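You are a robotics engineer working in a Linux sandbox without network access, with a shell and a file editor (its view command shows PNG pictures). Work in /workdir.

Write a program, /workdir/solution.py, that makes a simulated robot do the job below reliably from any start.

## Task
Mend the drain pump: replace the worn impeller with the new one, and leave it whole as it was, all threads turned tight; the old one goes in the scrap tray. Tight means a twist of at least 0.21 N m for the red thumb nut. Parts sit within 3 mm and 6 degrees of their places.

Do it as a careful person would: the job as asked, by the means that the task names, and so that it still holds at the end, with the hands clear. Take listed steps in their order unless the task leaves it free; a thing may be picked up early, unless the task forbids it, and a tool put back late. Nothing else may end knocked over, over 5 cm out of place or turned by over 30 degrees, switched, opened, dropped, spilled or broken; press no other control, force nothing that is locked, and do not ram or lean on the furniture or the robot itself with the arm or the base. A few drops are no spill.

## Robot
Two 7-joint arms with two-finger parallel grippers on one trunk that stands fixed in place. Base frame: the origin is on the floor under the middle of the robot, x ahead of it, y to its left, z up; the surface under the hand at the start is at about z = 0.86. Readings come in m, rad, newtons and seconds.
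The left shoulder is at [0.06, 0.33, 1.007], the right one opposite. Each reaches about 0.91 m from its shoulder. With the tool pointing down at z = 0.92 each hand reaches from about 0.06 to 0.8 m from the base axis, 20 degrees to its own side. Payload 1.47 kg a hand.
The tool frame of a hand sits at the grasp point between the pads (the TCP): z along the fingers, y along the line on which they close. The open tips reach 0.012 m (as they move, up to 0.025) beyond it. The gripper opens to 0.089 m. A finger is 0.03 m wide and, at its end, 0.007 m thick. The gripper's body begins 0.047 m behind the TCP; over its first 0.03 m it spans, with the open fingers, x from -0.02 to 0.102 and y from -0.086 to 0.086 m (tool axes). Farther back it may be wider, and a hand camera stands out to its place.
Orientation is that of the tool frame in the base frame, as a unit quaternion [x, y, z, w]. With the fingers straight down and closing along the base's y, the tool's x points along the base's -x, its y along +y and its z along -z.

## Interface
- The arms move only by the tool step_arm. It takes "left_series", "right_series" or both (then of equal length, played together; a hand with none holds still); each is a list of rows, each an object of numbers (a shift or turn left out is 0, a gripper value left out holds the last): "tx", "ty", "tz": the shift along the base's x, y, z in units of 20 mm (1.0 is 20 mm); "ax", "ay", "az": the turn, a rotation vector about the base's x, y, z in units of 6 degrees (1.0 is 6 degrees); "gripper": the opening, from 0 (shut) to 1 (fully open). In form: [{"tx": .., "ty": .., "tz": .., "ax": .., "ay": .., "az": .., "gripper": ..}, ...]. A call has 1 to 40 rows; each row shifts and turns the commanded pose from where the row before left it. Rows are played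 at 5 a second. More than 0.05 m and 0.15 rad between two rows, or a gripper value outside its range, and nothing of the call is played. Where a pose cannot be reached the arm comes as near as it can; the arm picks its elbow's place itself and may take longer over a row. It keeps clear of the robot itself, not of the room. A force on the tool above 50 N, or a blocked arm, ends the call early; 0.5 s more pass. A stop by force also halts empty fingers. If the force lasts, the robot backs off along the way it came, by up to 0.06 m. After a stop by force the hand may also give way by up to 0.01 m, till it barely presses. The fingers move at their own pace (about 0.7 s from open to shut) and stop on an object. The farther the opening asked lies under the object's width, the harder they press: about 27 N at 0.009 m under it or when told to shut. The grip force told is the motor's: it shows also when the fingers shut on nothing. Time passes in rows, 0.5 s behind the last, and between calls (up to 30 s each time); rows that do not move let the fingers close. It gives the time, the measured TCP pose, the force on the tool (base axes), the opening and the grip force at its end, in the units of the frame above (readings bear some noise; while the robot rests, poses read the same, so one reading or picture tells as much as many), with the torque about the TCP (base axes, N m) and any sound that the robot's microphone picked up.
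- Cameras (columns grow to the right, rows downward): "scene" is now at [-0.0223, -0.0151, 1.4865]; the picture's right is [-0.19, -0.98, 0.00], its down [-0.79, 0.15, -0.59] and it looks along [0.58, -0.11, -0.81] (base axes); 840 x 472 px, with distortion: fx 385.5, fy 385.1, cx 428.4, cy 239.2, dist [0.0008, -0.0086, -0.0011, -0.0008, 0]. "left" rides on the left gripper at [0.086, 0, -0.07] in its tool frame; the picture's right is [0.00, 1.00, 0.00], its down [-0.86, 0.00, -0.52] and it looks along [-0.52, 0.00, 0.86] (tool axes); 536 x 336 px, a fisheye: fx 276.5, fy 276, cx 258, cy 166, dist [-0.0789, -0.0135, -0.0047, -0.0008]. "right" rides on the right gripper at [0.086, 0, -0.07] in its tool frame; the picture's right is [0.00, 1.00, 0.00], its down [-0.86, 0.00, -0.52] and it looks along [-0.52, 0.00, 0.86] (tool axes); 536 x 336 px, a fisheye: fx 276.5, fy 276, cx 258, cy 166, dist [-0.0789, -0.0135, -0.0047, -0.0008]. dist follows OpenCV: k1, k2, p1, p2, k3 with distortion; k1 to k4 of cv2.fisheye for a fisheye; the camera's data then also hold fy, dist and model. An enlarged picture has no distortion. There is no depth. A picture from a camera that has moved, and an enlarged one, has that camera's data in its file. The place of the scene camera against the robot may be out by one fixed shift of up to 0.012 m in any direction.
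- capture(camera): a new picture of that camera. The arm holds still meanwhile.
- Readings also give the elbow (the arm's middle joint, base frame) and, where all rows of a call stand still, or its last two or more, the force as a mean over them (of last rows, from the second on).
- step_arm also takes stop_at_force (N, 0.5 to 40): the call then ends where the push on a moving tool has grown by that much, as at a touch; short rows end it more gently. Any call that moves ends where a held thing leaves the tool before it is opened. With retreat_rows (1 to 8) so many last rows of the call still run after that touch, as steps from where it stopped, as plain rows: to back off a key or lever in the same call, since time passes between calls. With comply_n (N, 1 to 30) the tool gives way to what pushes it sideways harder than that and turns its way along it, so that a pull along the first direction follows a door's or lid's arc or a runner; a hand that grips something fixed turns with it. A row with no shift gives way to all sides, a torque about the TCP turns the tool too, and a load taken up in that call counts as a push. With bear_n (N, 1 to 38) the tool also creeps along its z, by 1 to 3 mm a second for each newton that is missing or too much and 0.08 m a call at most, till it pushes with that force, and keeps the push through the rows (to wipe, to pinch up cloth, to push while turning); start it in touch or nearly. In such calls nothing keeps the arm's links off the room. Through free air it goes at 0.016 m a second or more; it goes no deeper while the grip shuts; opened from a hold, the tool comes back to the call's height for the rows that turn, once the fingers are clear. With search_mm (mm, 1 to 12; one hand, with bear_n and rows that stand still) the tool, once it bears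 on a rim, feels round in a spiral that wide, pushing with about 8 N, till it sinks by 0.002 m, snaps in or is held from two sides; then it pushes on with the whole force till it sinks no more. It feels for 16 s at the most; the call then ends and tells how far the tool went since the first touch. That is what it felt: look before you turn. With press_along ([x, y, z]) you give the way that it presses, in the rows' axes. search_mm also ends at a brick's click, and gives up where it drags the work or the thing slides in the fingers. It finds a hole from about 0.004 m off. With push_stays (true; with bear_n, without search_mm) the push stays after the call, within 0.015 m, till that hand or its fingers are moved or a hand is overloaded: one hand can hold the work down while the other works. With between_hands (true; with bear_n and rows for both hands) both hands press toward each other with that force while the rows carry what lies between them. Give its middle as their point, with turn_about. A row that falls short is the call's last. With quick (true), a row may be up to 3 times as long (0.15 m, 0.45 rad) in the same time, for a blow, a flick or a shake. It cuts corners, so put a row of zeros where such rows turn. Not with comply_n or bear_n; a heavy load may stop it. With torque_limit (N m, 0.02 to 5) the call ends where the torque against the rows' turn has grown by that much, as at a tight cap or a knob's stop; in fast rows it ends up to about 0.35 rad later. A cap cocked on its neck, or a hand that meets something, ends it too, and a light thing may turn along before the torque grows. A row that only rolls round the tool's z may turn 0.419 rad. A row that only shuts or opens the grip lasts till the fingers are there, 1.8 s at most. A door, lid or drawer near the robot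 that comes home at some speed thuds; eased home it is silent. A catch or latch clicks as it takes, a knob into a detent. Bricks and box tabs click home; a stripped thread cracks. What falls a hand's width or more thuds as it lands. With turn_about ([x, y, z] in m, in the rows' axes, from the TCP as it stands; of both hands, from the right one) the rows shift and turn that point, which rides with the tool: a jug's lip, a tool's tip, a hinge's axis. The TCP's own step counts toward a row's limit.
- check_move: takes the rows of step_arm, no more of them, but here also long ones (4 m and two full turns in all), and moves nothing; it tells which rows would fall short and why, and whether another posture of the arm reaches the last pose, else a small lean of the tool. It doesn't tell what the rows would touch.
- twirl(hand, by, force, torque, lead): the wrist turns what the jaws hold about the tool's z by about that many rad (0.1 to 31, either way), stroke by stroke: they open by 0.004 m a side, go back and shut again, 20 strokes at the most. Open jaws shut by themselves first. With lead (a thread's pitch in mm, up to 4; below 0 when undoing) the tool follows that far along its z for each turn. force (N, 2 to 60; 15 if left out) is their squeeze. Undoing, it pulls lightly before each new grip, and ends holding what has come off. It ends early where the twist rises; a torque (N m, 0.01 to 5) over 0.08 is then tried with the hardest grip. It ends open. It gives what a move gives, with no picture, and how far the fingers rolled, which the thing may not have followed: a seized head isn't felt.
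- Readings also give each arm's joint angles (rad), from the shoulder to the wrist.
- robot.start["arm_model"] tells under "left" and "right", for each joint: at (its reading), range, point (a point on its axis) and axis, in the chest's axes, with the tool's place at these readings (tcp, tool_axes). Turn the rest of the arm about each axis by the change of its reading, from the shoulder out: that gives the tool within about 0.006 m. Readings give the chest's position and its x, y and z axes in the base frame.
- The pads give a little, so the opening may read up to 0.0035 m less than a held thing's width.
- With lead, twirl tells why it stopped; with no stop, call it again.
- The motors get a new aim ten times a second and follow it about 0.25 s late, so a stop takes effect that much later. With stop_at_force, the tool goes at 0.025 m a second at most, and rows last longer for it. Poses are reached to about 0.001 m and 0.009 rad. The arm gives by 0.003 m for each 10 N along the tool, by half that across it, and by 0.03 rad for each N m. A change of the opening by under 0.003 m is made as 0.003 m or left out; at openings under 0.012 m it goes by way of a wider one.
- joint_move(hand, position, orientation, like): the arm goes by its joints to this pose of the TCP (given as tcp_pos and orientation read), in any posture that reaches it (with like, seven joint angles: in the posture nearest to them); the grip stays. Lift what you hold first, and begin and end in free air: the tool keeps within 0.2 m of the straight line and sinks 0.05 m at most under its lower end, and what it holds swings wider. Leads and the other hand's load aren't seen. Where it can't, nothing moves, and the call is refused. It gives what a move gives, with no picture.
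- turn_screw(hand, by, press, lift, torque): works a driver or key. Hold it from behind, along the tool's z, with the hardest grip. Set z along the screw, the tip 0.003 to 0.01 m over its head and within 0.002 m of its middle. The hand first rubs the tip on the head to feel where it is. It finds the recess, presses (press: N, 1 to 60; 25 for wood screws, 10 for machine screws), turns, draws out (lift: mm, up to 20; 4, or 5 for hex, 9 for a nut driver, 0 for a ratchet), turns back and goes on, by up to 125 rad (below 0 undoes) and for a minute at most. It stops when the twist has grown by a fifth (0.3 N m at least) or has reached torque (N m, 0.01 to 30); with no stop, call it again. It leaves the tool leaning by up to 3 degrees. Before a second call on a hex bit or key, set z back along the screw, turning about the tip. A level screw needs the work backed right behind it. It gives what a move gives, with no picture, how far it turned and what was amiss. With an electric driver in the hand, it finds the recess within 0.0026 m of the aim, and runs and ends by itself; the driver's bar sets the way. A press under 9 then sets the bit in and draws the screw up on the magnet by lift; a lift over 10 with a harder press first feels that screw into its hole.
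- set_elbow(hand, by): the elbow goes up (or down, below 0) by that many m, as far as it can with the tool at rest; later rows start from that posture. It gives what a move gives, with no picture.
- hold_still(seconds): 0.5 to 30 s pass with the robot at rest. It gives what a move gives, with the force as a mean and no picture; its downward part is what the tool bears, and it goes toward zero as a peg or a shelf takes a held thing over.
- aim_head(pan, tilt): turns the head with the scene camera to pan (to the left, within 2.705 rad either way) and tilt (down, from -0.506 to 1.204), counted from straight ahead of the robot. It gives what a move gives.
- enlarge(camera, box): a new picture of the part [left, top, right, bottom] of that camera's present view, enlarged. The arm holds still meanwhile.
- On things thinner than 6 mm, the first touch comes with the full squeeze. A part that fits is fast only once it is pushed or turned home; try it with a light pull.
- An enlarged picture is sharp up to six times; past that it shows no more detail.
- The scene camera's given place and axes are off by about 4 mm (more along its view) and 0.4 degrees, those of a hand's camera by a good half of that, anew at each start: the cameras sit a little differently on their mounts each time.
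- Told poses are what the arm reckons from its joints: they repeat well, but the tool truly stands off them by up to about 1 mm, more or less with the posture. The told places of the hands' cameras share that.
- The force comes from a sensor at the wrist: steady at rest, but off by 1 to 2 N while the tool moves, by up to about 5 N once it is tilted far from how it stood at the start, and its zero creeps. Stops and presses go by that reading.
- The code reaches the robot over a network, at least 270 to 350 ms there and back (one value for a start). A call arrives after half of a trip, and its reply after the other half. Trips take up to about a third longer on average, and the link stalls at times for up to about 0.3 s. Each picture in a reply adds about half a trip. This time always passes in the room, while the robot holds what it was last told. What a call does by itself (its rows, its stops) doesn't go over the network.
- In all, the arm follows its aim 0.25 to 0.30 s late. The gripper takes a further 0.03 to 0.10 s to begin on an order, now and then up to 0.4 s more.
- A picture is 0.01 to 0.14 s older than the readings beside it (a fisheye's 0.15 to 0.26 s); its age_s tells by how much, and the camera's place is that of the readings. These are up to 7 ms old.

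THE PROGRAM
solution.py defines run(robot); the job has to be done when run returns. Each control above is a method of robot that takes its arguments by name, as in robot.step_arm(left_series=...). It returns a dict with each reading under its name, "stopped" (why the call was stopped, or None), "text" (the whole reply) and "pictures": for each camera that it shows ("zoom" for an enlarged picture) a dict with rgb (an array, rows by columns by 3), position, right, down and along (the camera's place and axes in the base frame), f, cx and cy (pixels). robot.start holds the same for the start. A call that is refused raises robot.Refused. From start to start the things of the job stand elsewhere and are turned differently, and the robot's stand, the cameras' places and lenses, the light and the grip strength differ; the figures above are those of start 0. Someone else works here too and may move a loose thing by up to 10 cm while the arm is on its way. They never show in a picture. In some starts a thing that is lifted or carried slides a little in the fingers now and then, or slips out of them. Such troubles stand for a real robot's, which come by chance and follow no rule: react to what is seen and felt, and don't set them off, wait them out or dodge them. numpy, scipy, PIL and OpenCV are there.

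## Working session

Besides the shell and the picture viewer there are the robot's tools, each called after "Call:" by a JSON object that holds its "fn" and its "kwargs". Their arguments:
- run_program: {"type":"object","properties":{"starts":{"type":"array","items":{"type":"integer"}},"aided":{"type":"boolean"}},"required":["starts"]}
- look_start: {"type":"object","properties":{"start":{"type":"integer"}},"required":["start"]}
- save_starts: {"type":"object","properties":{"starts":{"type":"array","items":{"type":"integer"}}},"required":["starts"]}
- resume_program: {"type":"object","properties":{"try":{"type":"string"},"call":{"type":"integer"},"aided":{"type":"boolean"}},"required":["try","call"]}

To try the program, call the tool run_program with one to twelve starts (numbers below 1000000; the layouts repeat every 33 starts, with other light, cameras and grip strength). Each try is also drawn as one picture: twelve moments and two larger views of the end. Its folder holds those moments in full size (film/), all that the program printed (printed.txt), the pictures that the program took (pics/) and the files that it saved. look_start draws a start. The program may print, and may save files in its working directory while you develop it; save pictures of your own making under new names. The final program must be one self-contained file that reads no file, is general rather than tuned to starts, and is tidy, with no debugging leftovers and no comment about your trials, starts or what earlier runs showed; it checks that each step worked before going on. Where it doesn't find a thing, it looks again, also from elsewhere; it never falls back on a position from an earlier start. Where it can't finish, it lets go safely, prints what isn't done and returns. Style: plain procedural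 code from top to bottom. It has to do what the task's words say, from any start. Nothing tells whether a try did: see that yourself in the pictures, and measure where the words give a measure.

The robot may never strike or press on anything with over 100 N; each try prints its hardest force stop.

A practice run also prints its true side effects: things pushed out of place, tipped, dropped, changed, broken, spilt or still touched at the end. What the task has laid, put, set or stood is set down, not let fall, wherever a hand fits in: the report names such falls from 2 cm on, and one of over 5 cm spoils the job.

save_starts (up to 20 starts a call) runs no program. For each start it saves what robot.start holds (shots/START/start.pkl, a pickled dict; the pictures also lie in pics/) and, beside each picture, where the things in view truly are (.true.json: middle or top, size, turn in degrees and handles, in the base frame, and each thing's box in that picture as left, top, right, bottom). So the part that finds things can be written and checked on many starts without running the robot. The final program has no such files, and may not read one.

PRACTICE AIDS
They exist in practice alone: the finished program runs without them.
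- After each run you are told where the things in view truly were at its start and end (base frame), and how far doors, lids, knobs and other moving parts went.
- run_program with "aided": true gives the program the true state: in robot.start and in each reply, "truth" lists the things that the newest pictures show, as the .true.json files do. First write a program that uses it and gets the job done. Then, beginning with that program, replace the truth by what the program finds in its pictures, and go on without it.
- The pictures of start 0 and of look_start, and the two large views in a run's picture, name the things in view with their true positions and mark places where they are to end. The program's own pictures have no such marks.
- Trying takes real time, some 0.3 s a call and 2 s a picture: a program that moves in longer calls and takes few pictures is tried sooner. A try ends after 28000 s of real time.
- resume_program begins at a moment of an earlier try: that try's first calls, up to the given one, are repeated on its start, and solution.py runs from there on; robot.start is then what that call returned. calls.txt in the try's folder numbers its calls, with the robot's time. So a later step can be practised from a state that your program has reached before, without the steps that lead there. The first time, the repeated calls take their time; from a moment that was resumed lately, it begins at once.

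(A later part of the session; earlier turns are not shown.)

Call:
{"fn": "run_program", "kwargs": {"starts": [125,133,134,148,149,153,157,171,176,180,187,193], "aided": true}}

```text
start 125: the program ran to its end; ended at 942 s after 536 calls; force stops 0; side effects: die was pushed out of place; shell was pushed out of place; picture: runs/030_start125/film.png
truly, at the start (base frame, m): drain pump motor middle [0.35, -0.191, 0.934], turned -140.0 degrees; new impeller middle [0.296, 0.034, 0.877], turned 65.0 degrees; pump cover middle [0.343, -0.183, 0.976], turned -140.0 degrees; red thumb nut middle [0.391, -0.157, 0.995], turned -140.0 degrees; red thumb nut middle [0.31, -0.225, 0.995], turned -153.0 degrees; drain scrap top [0.435, 0.01, 0.864], turned 90.0 degrees; spares dish middle [0.296, 0.034, 0.866], turned 65.0 degrees; scrap tray middle [0.435, 0.01, 0.866], turned 90.0 degrees; button back middle [0.529, -0.071, 0.862], turned 90.0 degrees; button back middle [0.518, -0.116, 0.862], turned 90.0 degrees; silver bangle middle [0.55, 0.04, 0.864], turned 90.0 degrees; button back middle [0.547, -0.149, 0.862], turned 90.0 degrees; cloth button shell middle [0.572, -0.098, 0.862], turned 90.0 degrees; cloth button shell middle [0.588, -0.052, 0.862], turned 90.0 degrees; pump leaflet middle [0.342, -0.583, 0.993], turned -82.0 degrees; button back middle [0.526, -0.206, 0.862], turned 90.0 degrees
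truly, at the end (base frame, m): drain pump motor middle [0.351, -0.191, 0.934], turned -140.0 degrees; new impeller middle [0.296, 0.034, 0.877], turned 65.0 degrees; lint strainer middle [0.292, 0.156, 0.883], turned -73.0 degrees; pump cover middle [0.466, -0.27, 0.898], turned -81.0 degrees; red thumb nut middle [0.252, -0.124, 0.868], turned 88.0 degrees; red thumb nut middle [0.253, -0.06, 0.868], turned -90.0 degrees; worn impeller middle [0.3, -0.075, 0.873], turned -48.0 degrees; drain scrap top [0.435, 0.01, 0.864], turned 90.0 degrees; pump leaflet middle [0.342, -0.583, 0.993], turned -82.0 degrees; ironing press dial middle [0.469, 0.51, 0.893], turned to 0.0 degrees (shut 0.0, open 150.0); press plate middle [0.672, 0.68, 1.118], turned to 61.8 degrees (shut 0.0, open 62.0)
truly, parts that move: ironing press dial turns from 0 (shut) to 150 (open) degrees: 0 at the start, 0 to 0 on the way, 0 at the end; press plate turns from 0 (shut) to 62 (open) degrees: 61.8 at the start, 61.8 to 61.8 on the way, 61.8 at the end; button press ram slides from 0 (shut) to 92 (open) mm: -0 at the start, -0 to 48.2 on the way, -0 at the end
take off the first nut: the first nut slipped out of the fingers
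put the worn impeller in the tray: the tray is not where it seems to be
put the worn impeller in the tray: the tray is not where it seems to be
put the worn impeller in the tray: the tray is not where it seems to be
put the worn impeller in the tray: the tray is not where it seems to be
put the worn impeller in the tray: the tray is not where it seems to be
put the worn impeller in the tray: the tray is not where it seems to be
put the worn impeller in the tray: the tray is not where it seems to be
put the worn impeller in the tray: the tray is not where it seems to be
Not done: put the worn impeller in the tray; fit the new impeller; put back the strainer; put back the cover; screw on the first nut; screw on the second nut; tighten the nuts

start 133: the program ran to its end; ended at 1519 s after 665 calls; force stops 0; side effects: none; picture: runs/030_start133/film.png
truly, at the start (base frame, m): drain pump motor middle [0.385, -0.021, 0.934], turned -97.0 degrees; new impeller middle [0.401, 0.239, 0.877], turned 100.0 degrees; pump cover middle [0.374, -0.02, 0.976], turned -97.0 degrees; red thumb nut middle [0.392, 0.031, 0.995], turned -97.0 degrees; red thumb nut middle [0.378, -0.074, 0.995], turned -97.0 degrees; drain scrap top [0.535, 0.21, 0.864], turned 90.0 degrees; pump leaflet middle [0.439, -0.392, 0.993], turned -89.0 degrees; spares dish middle [0.401, 0.239, 0.866], turned 100.0 degrees; scrap tray middle [0.535, 0.21, 0.866], turned 90.0 degrees; button back middle [0.626, -0.006, 0.862], turned 90.0 degrees
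truly, at the end (base frame, m): drain pump motor middle [0.385, -0.021, 0.934], turned -98.0 degrees; new impeller middle [0.385, -0.02, 0.943], turned -158.0 degrees; lint strainer middle [0.385, -0.02, 0.953], turned -97.0 degrees; pump cover middle [0.374, -0.019, 0.976], turned -98.0 degrees; red thumb nut middle [0.392, 0.032, 0.995], turned -149.0 degrees; red thumb nut middle [0.378, -0.073, 0.995], turned -74.0 degrees; worn impeller middle [0.536, 0.208, 0.877], turned 173.0 degrees; drain scrap top [0.535, 0.21, 0.864], turned 90.0 degrees; pump leaflet middle [0.439, -0.392, 0.993], turned -89.0 degrees
truly, parts that move: button press ram slides from 0 (shut) to 92 (open) mm: -0 at the start, -0 to -0 on the way, -0 at the end
take off the second nut: the second nut slipped out of the fingers
take off the cover: the cover slipped out of the fingers
take off the strainer: the strainer slipped out of the fingers
put the worn impeller in the tray: the worn impeller slipped out of the fingers
put back the cover: the cover slipped out of the fingers
The nuts bear 0.46 and 0.38 N m.

start 134: the program ran to its end; ended at 1564 s after 679 calls; force stops 0; side effects: none; picture: runs/030_start134/film.png
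truly, at the start (base frame, m): drain pump motor middle [0.546, -0.078, 0.934], turned -64.0 degrees; new impeller middle [0.448, 0.188, 0.877], turned 112.0 degrees; pump cover middle [0.536, -0.083, 0.976], turned -64.0 degrees; red thumb nut middle [0.522, -0.031, 0.995], turned -64.0 degrees; red thumb nut middle [0.57, -0.126, 0.995], turned -64.0 degrees; drain scrap top [0.585, 0.16, 0.864], turned 90.0 degrees; spares dish middle [0.448, 0.188, 0.866], turned 112.0 degrees; scrap tray middle [0.585, 0.16, 0.866], turned 90.0 degrees; pump leaflet middle [0.515, -0.49, 0.993], turned -89.0 degrees; button back middle [0.676, -0.056, 0.862], turned 90.0 degrees
truly, at the end (base frame, m): drain pump motor middle [0.546, -0.078, 0.934], turned -64.0 degrees; new impeller middle [0.546, -0.078, 0.943], turned 115.0 degrees; lint strainer middle [0.546, -0.077, 0.953], turned -64.0 degrees; pump cover middle [0.536, -0.082, 0.977], turned -64.0 degrees; red thumb nut middle [0.522, -0.03, 0.995], turned -126.0 degrees; red thumb nut middle [0.099, 0.136, 0.06], turned -59.0 degrees; worn impeller middle [0.586, 0.16, 0.877], turned 169.0 degrees; drain scrap top [0.585, 0.16, 0.864], turned 90.0 degrees; pump leaflet middle [0.58, -0.486, 0.993], turned -100.0 degrees
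truly, parts that move: button press ram slides from 0 (shut) to 92 (open) mm: -0 at the start, -0 to -0 on the way, -0 at the end; bobbin winder power switch turns from 0 (shut) to 50 (open) degrees: -0 at the start, -0 to -0 on the way, -0 at the end; thread drawer slides from 0 (shut) to 504 (open) mm: 0 at the start, 0 to 0 on the way, 0 at the end
take off the first nut: the first nut slipped out of the fingers
put back the strainer: the strainer slipped out of the fingers
put back the cover: the cover slipped out of the fingers
screw on the second nut: the second nut slipped out of the fingers
screw on the second nut: the second nut is not to be found
screw on the second nut: the second nut is not to be found
screw on the second nut: the second nut is not to be found
screw on the second nut: the second nut is not to be found
screw on the second nut: the second nut is not where it seems to be
screw on the second nut: the second nut is not where it seems to be
screw on the second nut: the second nut is not where it seems to be
Not done: screw on the second nut; tighten the nuts

start 148: the program ran to its end; ended at 1451 s after 662 calls; force stops 0; side effects: none; picture: runs/030_start148/film.png
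truly, at the start (base frame, m): drain pump motor middle [0.406, -0.114, 0.934], turned -39.0 degrees; new impeller middle [0.34, 0.137, 0.877], turned 95.0 degrees; pump cover middle [0.399, -0.122, 0.976], turned -39.0 degrees; red thumb nut middle [0.365, -0.08, 0.995], turned -39.0 degrees; red thumb nut middle [0.447, -0.147, 0.995], turned -39.0 degrees; drain scrap top [0.485, 0.11, 0.864], turned 90.0 degrees; spares dish middle [0.34, 0.137, 0.866], turned 95.0 degrees; pump leaflet middle [0.404, -0.467, 0.993], turned -94.0 degrees; scrap tray middle [0.485, 0.11, 0.866], turned 90.0 degrees; button back middle [0.579, 0.029, 0.862], turned 90.0 degrees; silver bangle middle [0.6, 0.14, 0.864], turned 90.0 degrees; button back middle [0.568, -0.016, 0.862], turned 90.0 degrees
truly, at the end (base frame, m): drain pump motor middle [0.405, -0.114, 0.934], turned -39.0 degrees; new impeller middle [0.405, -0.114, 0.943], turned 137.0 degrees; pump cover middle [0.399, -0.122, 0.976], turned -39.0 degrees; red thumb nut middle [0.364, -0.081, 0.995], turned 97.0 degrees; red thumb nut middle [0.446, -0.147, 0.995], turned -100.0 degrees; worn impeller middle [0.486, 0.11, 0.877], turned 158.0 degrees; drain scrap top [0.485, 0.11, 0.864], turned 90.0 degrees; pump leaflet middle [0.404, -0.467, 0.993], turned -94.0 degrees; ironing press dial middle [0.519, 0.61, 0.893], turned to 0.0 degrees (shut 0.0, open 150.0)
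truly, parts that move: ironing press dial turns from 0 (shut) to 150 (open) degrees: 0 at the start, 0 to 0 on the way, 0 at the end; button press ram slides from 0 (shut) to 92 (open) mm: -0 at the start, -0 to -0 on the way, -0 at the end
fit the new impeller: the new impeller slipped out of the fingers
screw on the first nut: the first nut slipped out of the fingers
screw on the second nut: the second nut slipped out of the fingers
Not done: the first nut is tight, but upside down.
Not done: the second nut is tight, but upside down.
The nuts bear 0.47 and 0.41 N m.

start 149: the program ran to its end; ended at 1477 s after 683 calls; force stops 0; side effects: none; picture: runs/030_start149/film.png
truly, at the start (base frame, m): drain pump motor middle [0.478, 0.03, 0.934], turned -77.0 degrees; new impeller middle [0.381, 0.233, 0.877], turned 85.0 degrees; pump cover middle [0.467, 0.028, 0.976], turned -77.0 degrees; red thumb nut middle [0.466, 0.082, 0.995], turned -77.0 degrees; red thumb nut middle [0.489, -0.021, 0.995], turned -77.0 degrees; drain scrap top [0.535, 0.21, 0.864], turned 90.0 degrees; spares dish middle [0.381, 0.233, 0.866], turned 85.0 degrees; scrap tray middle [0.535, 0.21, 0.866], turned 90.0 degrees; button back middle [0.626, -0.006, 0.862], turned 90.0 degrees
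truly, at the end (base frame, m): drain pump motor middle [0.476, 0.03, 0.934], turned -78.0 degrees; new impeller middle [0.476, 0.03, 0.943], turned 165.0 degrees; lint strainer middle [0.477, 0.031, 0.953], turned -77.0 degrees; pump cover middle [0.466, 0.028, 0.976], turned -78.0 degrees; red thumb nut middle [0.465, 0.082, 0.995], turned 178.0 degrees; red thumb nut middle [0.488, -0.021, 0.995], turned -110.0 degrees; worn impeller middle [0.536, 0.211, 0.877], turned -104.0 degrees; drain scrap top [0.535, 0.21, 0.864], turned 90.0 degrees; pump leaflet middle [0.439, -0.476, 0.993], turned -85.0 degrees
truly, parts that move: button press ram slides from 0 (shut) to 92 (open) mm: -0 at the start, -0 to -0 on the way, -0 at the end
take off the first nut: the first nut slipped out of the fingers
take off the cover: the cover slipped out of the fingers
put the worn impeller in the tray: the worn impeller slipped out of the fingers
The nuts bear 0.35 and 0.35 N m.

start 153: the program ran to its end; ended at 1629 s after 709 calls; force stops 0; side effects: none; picture: runs/030_start153/film.png
truly, at the start (base frame, m): drain pump motor middle [0.455, -0.147, 0.934], turned -87.0 degrees; new impeller middle [0.463, 0.096, 0.877], turned 92.0 degrees; pump cover middle [0.444, -0.148, 0.976], turned -87.0 degrees; red thumb nut middle [0.452, -0.094, 0.995], turned -87.0 degrees; red thumb nut middle [0.458, -0.2, 0.995], turned -87.0 degrees; drain scrap top [0.585, 0.06, 0.864], turned 90.0 degrees; spares dish middle [0.463, 0.096, 0.866], turned 92.0 degrees; scrap tray middle [0.585, 0.06, 0.866], turned 90.0 degrees
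truly, at the end (base frame, m): drain pump motor middle [0.451, -0.151, 0.934], turned -84.0 degrees; new impeller middle [0.451, -0.151, 0.943], turned 97.0 degrees; pump cover middle [0.44, -0.152, 0.976], turned -84.0 degrees; red thumb nut middle [0.445, -0.099, 0.995], turned -17.0 degrees; red thumb nut middle [0.456, -0.204, 0.995], turned -138.0 degrees; worn impeller middle [0.587, 0.06, 0.877], turned 159.0 degrees; drain scrap top [0.585, 0.06, 0.864], turned 90.0 degrees; pump leaflet middle [0.501, -0.552, 0.993], turned -86.0 degrees
truly, parts that move: button press ram slides from 0 (shut) to 92 (open) mm: -0 at the start, -0 to -0 on the way, -0 at the end
take off the first nut: the first nut slipped out of the fingers
take off the strainer: the strainer slipped out of the fingers
fit the new impeller: the new impeller slipped out of the fingers
put back the cover: the cover slipped out of the fingers
put back the cover: the cover slipped out of the fingers
screw on the first nut: the first nut slipped out of the fingers
Not done: the first nut is tight, but upside down.
The nuts bear 0.36 and 0.44 N m.

start 157: the program ran to its end; ended at 964 s after 464 calls; force stops 0; side effects: none; picture: runs/030_start157/film.png
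truly, at the start (base frame, m): drain pump motor middle [0.321, -0.067, 0.934], turned -75.0 degrees; new impeller middle [0.295, 0.155, 0.877], turned 104.0 degrees; pump cover middle [0.311, -0.07, 0.976], turned -75.0 degrees; red thumb nut middle [0.307, -0.016, 0.995], turned -75.0 degrees; red thumb nut middle [0.335, -0.118, 0.995], turned -75.0 degrees; drain scrap top [0.435, 0.16, 0.864], turned 90.0 degrees; scrap tray middle [0.435, 0.16, 0.866], turned 90.0 degrees; red thread spool middle [0.58, -0.28, 0.885], turned 90.0 degrees; spares dish middle [0.295, 0.155, 0.866], turned 104.0 degrees; button back middle [0.526, -0.056, 0.862], turned 90.0 degrees; button press ram middle [0.73, -0.02, 1.123], slid to -0.0 (shut 0.0, open 0.092); empty bobbin middle [0.59, -0.185, 0.866], turned 90.0 degrees; empty bobbin middle [0.59, -0.22, 0.866], turned 90.0 degrees; empty bobbin middle [0.59, -0.15, 0.866], turned 90.0 degrees; button back middle [0.529, 0.079, 0.862], turned 90.0 degrees; button back middle [0.518, 0.034, 0.862], turned 90.0 degrees
truly, at the end (base frame, m): drain pump motor middle [0.321, -0.067, 0.934], turned -75.0 degrees; new impeller middle [0.321, -0.067, 0.943], turned 102.0 degrees; lint strainer middle [0.553, -0.138, 0.883], turned -171.0 degrees; pump cover middle [0.355, -0.224, 0.898], turned -66.0 degrees; red thumb nut middle [0.444, -0.156, 0.868], turned 168.0 degrees; red thumb nut middle [0.26, -0.205, 0.868], turned 170.0 degrees; worn impeller middle [0.436, 0.16, 0.877], turned -78.0 degrees; drain scrap top [0.435, 0.16, 0.864], turned 90.0 degrees; ironing press dial middle [0.469, 0.66, 0.893], turned to -0.0 degrees (shut 0.0, open 150.0); measuring jug middle [0.58, -0.51, 0.932], turned -120.0 degrees
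truly, parts that move: button press ram slides from 0 (shut) to 92 (open) mm: -0 at the start, -0 to -0 on the way, -0 at the end; ironing press dial turns from 0 (shut) to 150 (open) degrees: -0 at the start, -0 to -0 on the way, -0 at the end
put the worn impeller in the tray: the worn impeller slipped out of the fingers
put back the strainer: the fingers missed the strainer
put back the strainer: the strainer slipped out of the fingers
put back the strainer: the strainer is not where it seems to be
put back the strainer: the strainer is not where it seems to be
put back the strainer: the strainer is not where it seems to be
put back the strainer: the strainer is not where it seems to be
put back the strainer: the strainer is not where it seems to be
put back the strainer: the strainer is not where it seems to be
Not done: put back the strainer; put back the cover; screw on the first nut; screw on the second nut; tighten the nuts

start 171: the program ran to its end; ended at 1705 s after 728 calls; force stops 0; side effects: drain nut1 on the floor; spool was pushed out of place; picture: runs/030_start171/film.png
truly, at the start (base frame, m): drain pump motor middle [0.425, -0.068, 0.934], turned -83.0 degrees; new impeller middle [0.308, 0.202, 0.877], turned 84.0 degrees; pump cover middle [0.414, -0.07, 0.976], turned -83.0 degrees; red thumb nut middle [0.418, -0.016, 0.995], turned -83.0 degrees; red thumb nut middle [0.432, -0.121, 0.995], turned -83.0 degrees; drain scrap top [0.435, 0.16, 0.864], turned 90.0 degrees; button back middle [0.526, -0.056, 0.862], turned 90.0 degrees; spares dish middle [0.308, 0.202, 0.866], turned 84.0 degrees; scrap tray middle [0.435, 0.16, 0.866], turned 90.0 degrees; empty bobbin middle [0.59, -0.15, 0.866], turned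 90.0 degrees; red thread spool middle [0.58, -0.28, 0.885], turned 90.0 degrees; empty bobbin middle [0.59, -0.185, 0.866], turned 90.0 degrees; empty bobbin middle [0.59, -0.22, 0.866], turned 90.0 degrees; button back middle [0.547, 0.001, 0.862], turned 90.0 degrees; button back middle [0.518, 0.034, 0.862], turned 90.0 degrees; button press ram middle [0.73, -0.02, 1.123], slid to -0.0 (shut 0.0, open 0.092)
truly, at the end (base frame, m): drain pump motor middle [0.425, -0.068, 0.934], turned -83.0 degrees; new impeller middle [0.425, -0.068, 0.943], turned 35.0 degrees; pump cover middle [0.414, -0.07, 0.976], turned -83.0 degrees; red thumb nut middle [0.499, -0.195, 0.868], turned -16.0 degrees; red thumb nut middle [-0.701, -0.149, 0.008], turned -165.0 degrees; worn impeller middle [0.435, 0.161, 0.877], turned 161.0 degrees; drain scrap top [0.435, 0.16, 0.864], turned 90.0 degrees; pump leaflet middle [0.537, -0.683, 0.993], turned -62.0 degrees; ironing press dial middle [0.469, 0.66, 0.893], turned to 0.0 degrees (shut 0.0, open 150.0)
truly, parts that move: button press ram slides from 0 (shut) to 92 (open) mm: -0 at the start, -0 to -0 on the way, -0 at the end; ironing press dial turns from 0 (shut) to 150 (open) degrees: 0 at the start, 0 to 0 on the way, 0 at the end; bobbin winder power switch turns from 0 (shut) to 50 (open) degrees: -0 at the start, -0 to -0 on the way, -0 at the end; winder spindle turns from 0 (shut) to 360 (open) degrees: -0 at the start, -0 to -0 on the way, -0 at the end
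take off the second nut: the second nut slipped out of the fingers
take off the cover: the cover slipped out of the fingers
fit the new impeller: the new impeller slipped out of the fingers
put back the strainer: the strainer slipped out of the fingers
put back the cover: the cover slipped out of the fingers
screw on the first nut: the first nut is not to be found
screw on the first nut: the first nut is not where it seems to be
screw on the first nut: the first nut has turned in the fingers
screw on the first nut: the first nut is not to be found
screw on the first nut: the first nut is not where it seems to be
screw on the first nut: the first nut is not to be found
screw on the first nut: the first nut is not to be found
screw on the first nut: the first nut is not to be found
Not done: screw on the first nut; screw on the second nut; tighten the nuts

start 176: the program ran to its end; ended at 800 s after 350 calls; force stops 0; side effects: none; picture: runs/030_start176/film.png
truly, at the start (base frame, m): drain pump motor middle [0.424, -0.023, 0.934], turned -84.0 degrees; new impeller middle [0.309, 0.17, 0.877], turned 87.0 degrees; pump cover middle [0.414, -0.024, 0.976], turned -84.0 degrees; red thumb nut middle [0.419, 0.03, 0.995], turned -84.0 degrees; red thumb nut middle [0.43, -0.076, 0.995], turned -84.0 degrees; drain scrap top [0.435, 0.21, 0.864], turned 90.0 degrees; spares dish middle [0.309, 0.17, 0.866], turned 87.0 degrees; scrap tray middle [0.435, 0.21, 0.866], turned 90.0 degrees; button press ram middle [0.73, 0.03, 1.123], slid to -0.0 (shut 0.0, open 0.092); button back middle [0.518, 0.084, 0.862], turned 90.0 degrees; button back middle [0.529, 0.129, 0.862], turned 90.0 degrees; button back middle [0.547, 0.051, 0.862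], turned 90.0 degrees; silver bangle middle [0.55, 0.24, 0.864], turned 90.0 degrees; cloth button shell middle [0.572, 0.102, 0.862], turned 90.0 degrees; button back middle [0.526, -0.006, 0.862], turned 90.0 degrees; cloth button shell middle [0.588, 0.148, 0.862], turned 90.0 degrees
truly, at the end (base frame, m): drain pump motor middle [0.424, -0.023, 0.934], turned -84.0 degrees; new impeller middle [0.309, 0.17, 0.877], turned 87.0 degrees; lint strainer middle [0.301, 0.053, 0.883], turned -36.0 degrees; pump cover middle [0.279, -0.077, 0.898], turned -30.0 degrees; red thumb nut middle [0.452, -0.164, 0.868], turned -161.0 degrees; red thumb nut middle [0.532, -0.124, 0.868], turned -138.0 degrees; worn impeller middle [0.361, -0.162, 0.873], turned 148.0 degrees; drain scrap top [0.435, 0.21, 0.864], turned 90.0 degrees; pump leaflet middle [0.502, -0.479, 0.993], turned -106.0 degrees
truly, parts that move: button press ram slides from 0 (shut) to 92 (open) mm: -0 at the start, -0 to -0 on the way, -0 at the end; bobbin winder power switch turns from 0 (shut) to 50 (open) degrees: -0 at the start, -0 to -0 on the way, -0 at the end; ultrasonic cleaner start button slides from 0 (shut) to 3 (open) mm: -0 at the start, -0 to -0 on the way, -0 at the end; ultrasonic cleaner lid turns from 0 (shut) to 100 (open) degrees: -0 at the start, -0 to -0 on the way, -0 at the end
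take off the cover: the cover slipped out of the fingers
put the worn impeller in the tray: the worn impeller does not come out
put the worn impeller in the tray: the worn impeller slipped out of the fingers
put the worn impeller in the tray: the fingers missed the worn impeller
put the worn impeller in the tray: the fingers missed the worn impeller
put the worn impeller in the tray: the fingers missed the worn impeller
put the worn impeller in the tray: the fingers missed the worn impeller
put the worn impeller in the tray: the fingers missed the worn impeller
put the worn impeller in the tray: the fingers missed the worn impeller
Not done: put the worn impeller in the tray; fit the new impeller; put back the strainer; put back the cover; screw on the first nut; screw on the second nut; tighten the nuts

start 180: the program ran to its end; ended at 1379 s after 629 calls; force stops 0; side effects: none; picture: runs/030_start180/film.png
truly, at the start (base frame, m): drain pump motor middle [0.545, -0.082, 0.934], turned -131.0 degrees; new impeller middle [0.453, 0.144, 0.877], turned 101.0 degrees; pump cover middle [0.537, -0.074, 0.976], turned -131.0 degrees; red thumb nut middle [0.58, -0.041, 0.995], turned -131.0 degrees; red thumb nut middle [0.51, -0.122, 0.995], turned -131.0 degrees; drain scrap top [0.585, 0.16, 0.864], turned 90.0 degrees; spares dish middle [0.453, 0.144, 0.866], turned 101.0 degrees; pump leaflet middle [0.5, -0.498, 0.993], turned -83.0 degrees; scrap tray middle [0.585, 0.16, 0.866], turned 90.0 degrees
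truly, at the end (base frame, m): drain pump motor middle [0.545, -0.08, 0.934], turned -132.0 degrees; new impeller middle [0.545, -0.08, 0.943], turned 169.0 degrees; lint strainer middle [0.546, -0.08, 0.953], turned -133.0 degrees; pump cover middle [0.538, -0.072, 0.976], turned -133.0 degrees; red thumb nut middle [0.581, -0.041, 0.995], turned 3.0 degrees; red thumb nut middle [0.509, -0.119, 0.995], turned 172.0 degrees; worn impeller middle [0.586, 0.161, 0.877], turned 168.0 degrees; drain scrap top [0.585, 0.16, 0.864], turned 90.0 degrees; pump leaflet middle [0.5, -0.498, 0.993], turned -83.0 degrees
truly, parts that move: button press ram slides from 0 (shut) to 92 (open) mm: -0 at the start, -0 to -0 on the way, -0 at the end
fit the new impeller: the new impeller slipped out of the fingers
screw on the first nut: the first nut slipped out of the fingers
Not done: the first nut is tight, but upside down.
The nuts bear 0.40 and 0.46 N m.

start 187: the program ran to its end; ended at 1308 s after 605 calls; force stops 0; side effects: none; picture: runs/030_start187/film.png
truly, at the start (base frame, m): drain pump motor middle [0.411, -0.184, 0.934], turned -112.0 degrees; new impeller middle [0.358, 0.143, 0.877], turned 91.0 degrees; pump cover middle [0.4, -0.18, 0.976], turned -112.0 degrees; red thumb nut middle [0.43, -0.135, 0.995], turned -112.0 degrees; red thumb nut middle [0.391, -0.233, 0.995], turned -112.0 degrees; drain scrap top [0.431, -0.019, 0.864], turned -1.0 degrees; scrap tray middle [0.431, -0.019, 0.866], turned -1.0 degrees; spares dish middle [0.358, 0.143, 0.866], turned 91.0 degrees; button back middle [0.518, -0.066, 0.862], turned 90.0 degrees; button back middle [0.529, -0.021, 0.862], turned 90.0 degrees; button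 press ram middle [0.73, -0.12, 1.123], slid to -0.0 (shut 0.0, open 0.092); silver bangle middle [0.55, 0.09, 0.864], turned 90.0 degrees; button back middle [0.547, -0.099, 0.862], turned 90.0 degrees; cloth button shell middle [0.572, -0.048, 0.862], turned 90.0 degrees; button back middle [0.526, -0.156, 0.862], turned 90.0 degrees
truly, at the end (base frame, m): drain pump motor middle [0.41, -0.184, 0.934], turned -113.0 degrees; new impeller middle [0.41, -0.183, 0.943], turned 71.0 degrees; pump cover middle [0.42, -0.187, 0.977], turned 67.0 degrees; red thumb nut middle [0.431, -0.135, 0.995], turned 100.0 degrees; red thumb nut middle [0.389, -0.232, 0.997], turned 17.0 degrees; worn impeller middle [0.432, -0.018, 0.877], turned -135.0 degrees; drain scrap top [0.431, -0.019, 0.864], turned -1.0 degrees; pump leaflet middle [0.335, -0.608, 0.993], turned -88.0 degrees; ironing press dial middle [0.469, 0.56, 0.893], turned to 0.0 degrees (shut 0.0, open 150.0)
truly, parts that move: button press ram slides from 0 (shut) to 92 (open) mm: -0 at the start, -0 to -0 on the way, -0 at the end; ironing press dial turns from 0 (shut) to 150 (open) degrees: 0 at the start, 0 to 0 on the way, 0 at the end; ultrasonic cleaner start button slides from 0 (shut) to 3 (open) mm: -0 at the start, -0 to -0 on the way, -0 at the end
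take off the first nut: the first nut slipped out of the fingers
take off the second nut: the second nut slipped out of the fingers
put back the strainer: the strainer slipped out of the fingers
put back the strainer: the fingers missed the strainer
put back the cover: the cover slipped out of the fingers
The nuts bear 0.33 and 0.34 N m.

start 193: the program ran to its end; ended at 1535 s after 621 calls; force stops 0; side effects: none; picture: runs/030_start193/film.png
truly, at the start (base frame, m): drain pump motor middle [0.469, -0.139, 0.934], turned -97.0 degrees; new impeller middle [0.349, 0.042, 0.877], turned 103.0 degrees; pump cover middle [0.458, -0.138, 0.976], turned -97.0 degrees; red thumb nut middle [0.476, -0.087, 0.995], turned -97.0 degrees; red thumb nut middle [0.462, -0.192, 0.995], turned -97.0 degrees; drain scrap top [0.485, 0.06, 0.864], turned 90.0 degrees; spares dish middle [0.349, 0.042, 0.866], turned 103.0 degrees; scrap tray middle [0.485, 0.06, 0.866], turned 90.0 degrees; silver bangle middle [0.6, 0.09, 0.864], turned 90.0 degrees; folded glasses middle [0.6, 0.23, 0.881], turned -100.0 degrees; button back middle [0.579, -0.021, 0.862], turned 90.0 degrees; button back middle [0.568, -0.066, 0.862], turned 90.0 degrees; button back middle [0.576, -0.156, 0.862], turned 90.0 degrees
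truly, at the end (base frame, m): drain pump motor middle [0.469, -0.139, 0.934], turned -97.0 degrees; new impeller middle [0.349, 0.042, 0.877], turned 103.0 degrees; pump cover middle [0.458, -0.138, 0.976], turned -97.0 degrees; red thumb nut middle [0.34, -0.196, 0.868], turned 125.0 degrees; red thumb nut middle [0.75, -0.326, 0.874], turned -22.0 degrees; drain scrap top [0.485, 0.06, 0.864], turned 90.0 degrees; pump leaflet middle [0.409, -0.629, 0.993], turned -93.0 degrees; ironing press dial middle [0.519, 0.56, 0.893], turned to 0.0 degrees (shut 0.0, open 150.0)
truly, parts that move: ironing press dial turns from 0 (shut) to 150 (open) degrees: 0 at the start, 0 to 0 on the way, 0 at the end; button press ram slides from 0 (shut) to 92 (open) mm: -0 at the start, -0 to -0 on the way, -0 at the end; bobbin winder power switch turns from 0 (shut) to 50 (open) degrees: -0 at the start, -0 to -0 on the way, -0 at the end; winder spindle turns from 0 (shut) to 360 (open) degrees: 0 at the start, 0 to 0 on the way, 0 at the end
take off the first nut: the first nut slipped out of the fingers
take off the second nut: the second nut slipped out of the fingers
take off the second nut: the second nut is not where it seems to be
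take off the second nut: the second nut is not where it seems to be
take off the second nut: the second nut is not where it seems to be
take off the second nut: the second nut is not where it seems to be
take off the second nut: the second nut is not where it seems to be
take off the second nut: the second nut is not where it seems to be
take off the second nut: the second nut is not where it seems to be
Not done: take off the second nut; take off the cover; take off the strainer; put the worn impeller in the tray; fit the new impeller; put back the strainer; put back the cover; screw on the first nut; screw on the second nut; tighten the nuts
```

```bash
cd /workdir; python dev/sm.py 030 | cut -c1-420 | awk '!seen[$0]++' | head -150
```

```text
030_start125 |0 |1 DROP[first nut,pump,68] 
   !take off the first nut the first nut slipped out of the fingers @check_hold:583
 fallen<12>0.85 fallen<13>0.85 fallen<14>0.85 h5.8 |2 |3 |4 |5 glance<29>0.45 glance<31>0.15 glance<33>0.14 glance<35>0.09 
   !put the worn impeller in the tray the tray is not where it seems to be @find:1031
 glance<37>0.12 glance<39>0.2 glance<41>0.15 glance<43>0.09 
 glance<45>0.16 scan<46>0.6 glance<47>0.14 glance<49>0.12 glance<51>0.21 
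 glance<53>0.16 glance<55>0.12 glance<57>0.16 glance<59>0.17 
 glance<61>0.12 glance<63>0.21 glance<65>0.1 glance<67>0.12 
 glance<69>0.13 glance<71>0.14 glance<73>0.39 glance<75>0.5 scan<76>0.11 
 glance<78>0.45 scan<79>0.07 glance<81>0.35 scan<82>0.1 glance<84>0.27 scan<85>0.57 glance<86>0.23 scan<87>0.45 
 glance<89>0.5 scan<90>0.14 glance<92>0.37 scan<93>0.13 glance<95>0.47 scan<96>0.11 glance<98>0.32 scan<99>0.08 
 m0.006 |end 941.6 wall=1688
030_start133 |0 |1 m0.013 |2 DROP[second nut,pump,26] 
   !take off the second nut the second nut slipped out of the fingers @check_hold:583
 fallen<15>0.91 fallen<16>0.91 fallen<17>0.91 h6.1 m0.013 |3 m0.013 
   !take off the cover the cover slipped out of the fingers @check_hold:583
 fallen<23>0.99 fallen<24>0.99 fallen<25>0.99 m0.013 |4 DROP[strainer,pump,17] 
   !take off the strainer the strainer slipped out of the fingers @check_hold:583
 fallen<29>0.9 fallen<30>0.9 fallen<31>0.9 m0.013 SLID<33> |5 m0.013 DROP[worn impeller,table,20] 
   !put the worn impeller in the tray the worn impeller slipped out of the fingers @check_hold:583
 fallen<39>0.86 fallen<40>0.86 fallen<41>0.86 m0.013 SLID<47> |6 m0.013 SLID<53> L15.1 s-0.1 r-0.1 |7 L0.1 r0.2 |8 DROP[cover,table,50] 
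   !put back the cover the cover slipped out of the fingers @check_hold:583
 fallen<68>0.31 fallen<69>0.31 fallen<70>0.31 fallen<71>0.39 fallen<72>0.39 fallen<73>0.39 L2.3 r2.2 |9 L6.6 h2.2 |10 SLID<93> L5.6 |11 w0.38 w0.4 w0.38 w0.46 |end 1518.3 wall=2468
030_start134 |0 |1 DROP[first nut,pump,21] 
 fallen<12>0.97 fallen<13>0.97 fallen<14>0.97 h6.1 |2 |3 |4 |5 DROP[worn impeller,pump,17] SLID<30> hold<34>0.6 SLID<35> |6 SLID<41> L14.2 s0.2 r0.2 |7 DROP[strainer,table,20] 
   !put back the strainer the strainer slipped out of the fingers @check_hold:583
 fallen<50>0.9 fallen<51>0.9 fallen<52>0.9 L0.3 r0.2 |8 DROP[cover,table,50] 
 fallen<59>0.26 fallen<60>0.26 fallen<61>0.26 fallen<62>0.89 fallen<63>0.89 fallen<64>0.89 hold<66>0.41 SLID<67> L0.4 r0.3 |9 L6.7 |10 DROP[second nut,table,72] 
   !screw on the second nut the second nut slipped out of the fingers @check_hold:583
 fallen<80>0.0 fallen<81>0.0 fallen<82>0.0 fallen<83>0.28 fallen<84>0.28 fallen<85>0.28 scan<86>0.47 scan<87>0.59 glance<88>0.19 scan<89>0.41 scan<90>0.43 scan<91>0.49 scan<92>0.53 scan<93>0.45 scan<94>0.51 
   !screw on the second nut the second nut is not to be found @hunt:954
 glance<95>0.25 scan<96>0.5 scan<97>0.58 glance<98>0.19 scan<99>0.47 scan<100>0.51 scan<101>0.45 scan<102>0.42 scan<103>0.47 scan<104>0.51 
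 glance<105>0.23 scan<106>0.51 scan<107>0.52 scan<108>0.5 scan<109>0.41 scan<110>0.49 scan<111>0.55 
 glance<112>0.28 scan<113>0.47 scan<114>0.39 scan<115>0.49 scan<116>0.43 scan<117>0.5 scan<118>0.53 
 glance<119>0.21 scan<120>0.5 scan<121>0.45 scan<122>0.48 scan<123>0.57 glance<124>0.26 scan<125>0.43 scan<126>0.58 glance<127>0.24 scan<128>0.0 glance<130>0.19 scan<131>0.0 
   !screw on the second nut the second nut is not where it seems to be @find:1031
 glance<133>0.45 scan<134>0.0 glance<136>0.23 scan<137>0.0 glance<139>0.41 scan<140>0.0 glance<142>0.29 scan<143>0.0 
 glance<145>0.2 scan<146>0.0 glance<148>0.45 scan<149>0.0 glance<151>0.29 scan<152>0.0 glance<154>0.28 scan<155>0.0 
 |end 1564.2 wall=2422
030_start148 |0 |1 m0.009 |2 m0.009 |3 m0.009 |4 m0.013 |5 m0.009 |6 DROP[new impeller,table,20] 
   !fit the new impeller the new impeller slipped out of the fingers @check_hold:583
 fallen<33>0.95 fallen<34>0.95 fallen<35>0.95 L12.2 s-0.3 r-0.5 |7 L0.1 r0.0 |8 L0.3 r0.1 |9 DROP[first nut,table,72] 
   !screw on the first nut the first nut slipped out of the fingers @check_hold:583
 fallen<54>0.29 fallen<55>0.29 fallen<56>0.29 fallen<57>0.67 fallen<58>0.67 fallen<59>0.67 SLID<62> L1.9 h-4.6 |10 DROP[second nut,table,47] 
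 fallen<67>0.35 fallen<68>0.35 fallen<69>0.35 fallen<70>0.55 fallen<71>0.55 fallen<72>0.55 glance<74>0.01 scan<75>0.45 glance<77>0.15 SLID<83> L1.8 h-3.2 |11 inspect<87>0.57 h-4.8 w0.35 h-4.4 w0.37 glance<92>0.59 h-3.4 w0.41 h-4.1 w0.47 h-4.2 inspect<99>0.59 h-5.1 |end 1450.4 wall=2396
030_start149 |0 |1 DROP[first nut,pump,68] 
 fallen<12>0.81 fallen<13>0.81 fallen<14>0.81 h5.9 |2 h5.1 |3 
 fallen<25>0.77 fallen<26>0.77 fallen<27>0.77 |4 SLID<32> |5 DROP[worn impeller,table,49] 
 fallen<38>0.2 fallen<39>0.2 fallen<40>0.2 SLID<46> |6 SLID<52> L13.5 s-0.1 r-0.2 |7 L0.4 r0.2 |8 L2.0 r1.2 |9 L6.5 h4.9 h1.2 |10 L21.8 s6.2 |11 w0.08 w0.08 w0.12 w0.31 w0.44 w0.35 w0.35 |end 1476.8 wall=2478
030_start153 |0 |1 DROP[first nut,pump,40] 
 fallen<12>0.9 fallen<13>0.9 fallen<14>0.9 h6.5 m0.013 |2 |3 |4 DROP[strainer,pump,59] 
 fallen<26>0.89 fallen<27>0.89 fallen<28>0.89 SLID<30> |5 |6 DROP[new impeller,table,49] 
 fallen<42>0.34 fallen<43>0.34 fallen<44>0.34 fallen<45>0.33 fallen<46>0.33 fallen<47>0.33 scan<48>0.44 scan<49>0.32 scan<50>0.44 scan<51>0.52 scan<52>0.4 L15.6 s0.1 r0.1 h1.8 |7 L0.4 r0.4 |8 DROP[cover,table,45] 
 fallen<68>0.24 fallen<69>0.24 fallen<70>0.24 fallen<71>0.38 fallen<72>0.38 fallen<73>0.38 scan<74>0.34 scan<75>0.4 scan<76>0.29 scan<77>0.4 scan<78>0.29 
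 fallen<82>0.94 fallen<83>0.94 fallen<84>0.94 L-0.0 r-0.1 |9 DROP[first nut,table,46] 
 fallen<91>0.27 fallen<92>0.27 fallen<93>0.27 fallen<94>0.0 fallen<95>0.0 fallen<96>0.0 scan<97>0.49 scan<98>0.41 scan<99>0.49 scan<100>0.36 hold<105>0.59 SLID<106> L15.8 s1.9 h-4.1 h-4.6 |10 L21.0 s5.7 h6.4 |11 w0.38 h-4.2 w0.37 w0.44 h-4.2 w0.36 h-4.3 |end 1628.7 wall=2620
030_start157 |0 |1 |2 |3 |4 h1.2 |5 DROP[worn impeller,table,78] 
 fallen<27>0.36 fallen<28>0.36 fallen<29>0.36 |6 L14.9 s-0.3 r-0.3 h1.1 |7 
   !put back the strainer the fingers missed the strainer @close_on:1145
 glance<45>0.02 
 fallen<49>0.0 fallen<50>0.0 fallen<51>0.0 fallen<52>0.0 fallen<53>0.0 fallen<54>0.0 scan<55>0.33 scan<56>0.51 scan<57>0.3 scan<58>0.48 scan<59>0.36 glance<61>0.37 glance<63>0.42 scan<64>0.57 glance<65>0.41 glance<67>0.42 
   !put back the strainer the strainer is not where it seems to be @find:1031
 glance<69>0.46 scan<70>0.61 glance<71>0.4 glance<73>0.44 glance<75>0.39 
 glance<77>0.41 scan<78>0.6 glance<79>0.42 scan<80>0.59 glance<81>0.4 glance<83>0.4 scan<84>0.61 
 glance<85>0.41 glance<87>0.4 glance<89>0.41 scan<90>0.6 glance<91>0.44 
 glance<93>0.43 scan<94>0.61 glance<95>0.38 glance<97>0.45 glance<99>0.46 
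 glance<101>0.43 glance<103>0.44 glance<105>0.45 glance<107>0.44 
 |end 964.3 wall=1411
030_start171 |0 |1 |2 DROP[second nut,pump,68] 
 fallen<15>0.33 fallen<16>0.33 fallen<17>0.33 fallen<18>0.87 fallen<19>0.87 fallen<20>0.87 |3 DROP[cover,pump,80] 
 fallen<24>0.89 fallen<25>0.89 fallen<26>0.89 |4 |5 |6 DROP[new impeller,table,48] 
 fallen<42>0.41 fallen<43>0.41 fallen<44>0.41 fallen<45>0.44 fallen<46>0.44 fallen<47>0.44 scan<48>0.36 scan<49>0.48 scan<50>0.32 scan<51>0.47 scan<52>0.45 L13.2 s-0.2 r-0.3 |7 DROP[strainer,table,50] 
 fallen<62>0.0 fallen<63>0.0 fallen<64>0.0 fallen<65>0.84 fallen<66>0.84 fallen<67>0.84 L-0.0 r-0.1 |8 DROP[cover,table,45] 
 fallen<74>0.28 fallen<75>0.28 fallen<76>0.28 fallen<77>0.48 fallen<78>0.48 fallen<79>0.48 L0.4 r-0.7 |9 glance<87>0.08 scan<88>0.38 scan<89>0.58 glance<90>0.57 glance<91>0.42 scan<92>0.51 scan<93>0.41 scan<94>0.32 scan<95>0.45 scan<96>0.55 scan<97>0.51 
   !screw on the first nut the first nut is not to be found @hunt:954
 glance<98>0.49 scan<99>0.52 scan<100>0.41 scan<101>0.42 scan<102>0.57 glance<104>0.5 scan<105>0.52 scan<106>0.42 scan<107>0.45 scan<108>0.48 glance<110>0.47 scan<111>0.58 glance<112>0.43 scan<113>0.52 scan<114>0.42 scan<115>0.39 scan<116>0.51 scan<117>0.59 glance<118>0.47 scan<119>0.41 scan<120>0.43 scan<121>0.42 scan<122>0.56 
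   !screw on the first nut the first nut is not where it seems to be @find:1031
 glance<123>0.57 glance<124>0.46 scan<125>0.55 scan<126>0.41 scan<127>0.41 scan<128>0.55 scan<129>0.59 glance<130>0.49 scan<131>0.53 scan<132>0.43 scan<133>0.44 scan<134>0.52 scan<135>0.57 glance<136>0.55 hold<138>0.57 SLID<139> hold<140>0.57 SLID<141> 
   !screw on the first nut the first nut has turned in the fingers @lower_into_pump:1277
 glance<142>0.36 scan<143>0.45 scan<144>0.42 scan<145>0.43 scan<146>0.35 scan<147>0.6 glance<148>0.34 scan<149>0.34 scan<150>0.42 scan<151>0.45 scan<152>0.41 scan<153>0.53 scan<154>0.5 
 glance<155>0.3 scan<156>0.34 scan<157>0.4 scan<158>0.39 scan<159>0.41 scan<160>0.61 glance<161>0.22 scan<162>0.4 scan<163>0.5 scan<164>0.49 scan<165>0.39 glance<167>0.26 scan<168>0.44 scan<169>0.42 scan<170>0.45 scan<171>0.41 glance<173>0.22 scan<174>0.48 scan<175>0.49 scan<176>0.47 scan<177>0.43 
 glance<179>0.34 scan<180>0.34 scan<181>0.45 scan<182>0.43 scan<183>0.47 scan<184>0.59 glance<185>0.35 scan<186>0.38 scan<187>0.41 scan<188>0.43 scan<189>0.41 scan<190>0.47 scan<191>0.57 glance<192>0.3 scan<193>0.39 scan<194>0.39 scan<195>0.46 scan<196>0.47 scan<197>0.53 scan<198>0.49 
 glance<199>0.31 scan<200>0.39 scan<201>0.32 scan<202>0.53 scan<203>0.53 scan<204>0.43 scan<205>0.51 
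 glance<206>0.47 scan<207>0.41 scan<208>0.41 scan<209>0.51 scan<210>0.51 scan<211>0.53 scan<212>0.54 
 |end 1704.3 wall=2240
030_start176 |0 |1 |2 |3 DROP[cover,pump,43] 
 fallen<18>0.86 fallen<19>0.86 fallen<20>0.86 |4 |5 
   !put the worn impeller in the tray the worn impeller does not come out @draw_out:1242
 DROP[worn impeller,table,49] 
 fallen<32>0.36 fallen<33>0.36 fallen<34>0.36 scan<35>0.45 
   !put the worn impeller in the tray the fingers missed the worn impeller @close_on:1145
 
 |end 799.7 wall=1164
030_start180 |0 |1 |2 |3 |4 hold<21>0.58 SLID<22> |5 |6 DROP[new impeller,table,20] 
 fallen<34>0.51 fallen<35>0.51 fallen<36>0.51 L13.3 s-0.1 r-0.1 h1.4 |7 L0.2 r0.1 |8 glance<54>0.32 glance<57>0.57 L1.2 r0.1 |9 DROP[first nut,table,46] 
 fallen<63>0.34 fallen<64>0.34 fallen<65>0.34 fallen<66>0.0 fallen<67>0.0 fallen<68>0.0 hold<73>0.6 SLID<74> L1.7 inspect<76>0.42 inspect<78>0.38 h-5.1 |10 L6.5 h2.1 |11 w0.35 inspect<92>0.41 h-5.8 w0.35 w0.46 h-5.8 w0.4 h-5.9 |end 1378.8 wall=2339
030_start187 |0 |1 DROP[first nut,pump,68] 
 fallen<12>0.79 fallen<13>0.79 fallen<14>0.79 h5.9 |2 DROP[second nut,pump,23] 
 fallen<20>0.84 fallen<21>0.84 fallen<22>0.84 SLID<24> |3 |4 |5 |6 L-0.1 r-0.1 |7 DROP[strainer,table,20] 
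 fallen<45>0.9 fallen<46>0.9 fallen<47>0.9 
 fallen<48>0.88 fallen<49>0.88 fallen<50>0.88 L0.1 r0.0 |8 DROP[cover,table,80] 
 fallen<57>0.23 fallen<58>0.23 fallen<59>0.23 fallen<60>0.38 fallen<61>0.38 fallen<62>0.38 L0.8 r0.7 |9 L6.2 |10 L21.5 s6.2 h1.6 |11 h1.5 w0.35 w0.34 h1.5 w0.34 w0.33 h1.8 |end 1308.2 wall=2182
030_start193 |0 |1 DROP[first nut,pump,17] 
 fallen<12>0.88 fallen<13>0.88 fallen<14>0.88 h5.7 |2 DROP[second nut,pump,54] 
 fallen<20>0.32 fallen<21>0.32 fallen<22>0.32 fallen<23>0.0 fallen<24>0.0 fallen<25>0.0 scan<26>0.41 scan<27>0.47 scan<28>0.43 glance<30>0.13 scan<31>0.22 scan<32>0.28 scan<33>0.28 scan<34>0.33 glance<36>0.15 scan<37>0.38 scan<38>0.42 scan<39>0.31 scan<40>0.32 glance<42>0.11 scan<43>0.3 scan<44>0.26 scan<45>0.39 scan<46>0.35 glance<48>0.15 scan<49>0.33 scan<50>0.31 scan<51>0.2 scan<52>0.39 
   !take off the second nut the second nut is not where it seems to be @find:1031
 glance<54>0.16 scan<55>0.27 scan<56>0.41 scan<57>0.26 scan<58>0.37 glance<60>0.14 scan<61>0.26 scan<62>0.35 scan<63>0.43 scan<64>0.41 scan<65>0.58 glance<66>0.15 scan<67>0.33 scan<68>0.24 scan<69>0.35 scan<70>0.37 glance<72>0.14 scan<73>0.26 scan<74>0.24 scan<75>0.23 scan<76>0.57 
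 glance<77>0.35 scan<78>0.39 scan<79>0.39 scan<80>0.43 scan<81>0.36 scan<82>0.41 scan<83>0.57 glance<84>0.29 scan<85>0.35 scan<86>0.45 scan<87>0.38 scan<88>0.48 scan<89>0.49 glance<91>0.27 scan<92>0.38 scan<93>0.45 scan<94>0.37 scan<95>0.45 scan<96>0.47 glance<98>0.21 scan<99>0.32 scan<100>0.41 scan<101>0.42 scan<102>0.32 scan<103>0.45 
 glance<105>0.31 scan<106>0.3 scan<107>0.45 scan<108>0.47 scan<109>0.4 scan<110>0.49 glance<112>0.28 scan<113>0.39 scan<114>0.47 scan<115>0.37 scan<116>0.49 scan<117>0.47 glance<119>0.23 scan<120>0.34 scan<121>0.45 scan<122>0.43 scan<123>0.43 scan<124>0.49 glance<126>0.2 scan<127>0.32 scan<128>0.49 scan<129>0.45 scan<130>0.37 scan<131>0.47 
 glance<133>0.27 scan<134>0.42 scan<135>0.47 scan<136>0.36 scan<137>0.53 scan<138>0.45 glance<140>0.2 scan<141>0.38 scan<142>0.41 scan<143>0.49 scan<144>0.43 scan<145>0.49 glance<147>0.25 scan<148>0.42 scan<149>0.51 scan<150>0.39 scan<151>0.44 scan<152>0.51 glance<154>0.23 scan<155>0.34 scan<156>0.44 scan<157>0.39 scan<158>0.49 scan<159>0.49 
 glance<161>0.21 scan<162>0.31 scan<163>0.36 scan<164>0.45 scan<165>0.53 scan<166>0.47 glance<168>0.23 scan<169>0.34 scan<170>0.42 scan<171>0.42 scan<172>0.4 scan<173>0.38 glance<175>0.28 scan<176>0.31 scan<177>0.45 scan<178>0.38 scan<179>0.53 scan<180>0.51 glance<182>0.24 scan<183>0.35 scan<184>0.49 scan<185>0.42 scan<186>0.36 scan<187>0.39 
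 glance<189>0.24 scan<190>0.0 scan<191>0.49 scan<192>0.41 scan<193>0.51 scan<194>0.45 glance<196>0.28 scan<197>0.43 scan<198>0.42 scan<199>0.46 scan<200>0.43 scan<201>0.45 glance<203>0.25 scan<204>0.35 scan<205>0.44 scan<206>0.39 scan<207>0.35 scan<208>0.41 scan<209>0.59 glance<210>0.28 scan<211>0.34 scan<212>0.4 scan<213>0.42 scan<214>0.49 scan<215>0.55 
 |end 1534.4 wall=1890
```

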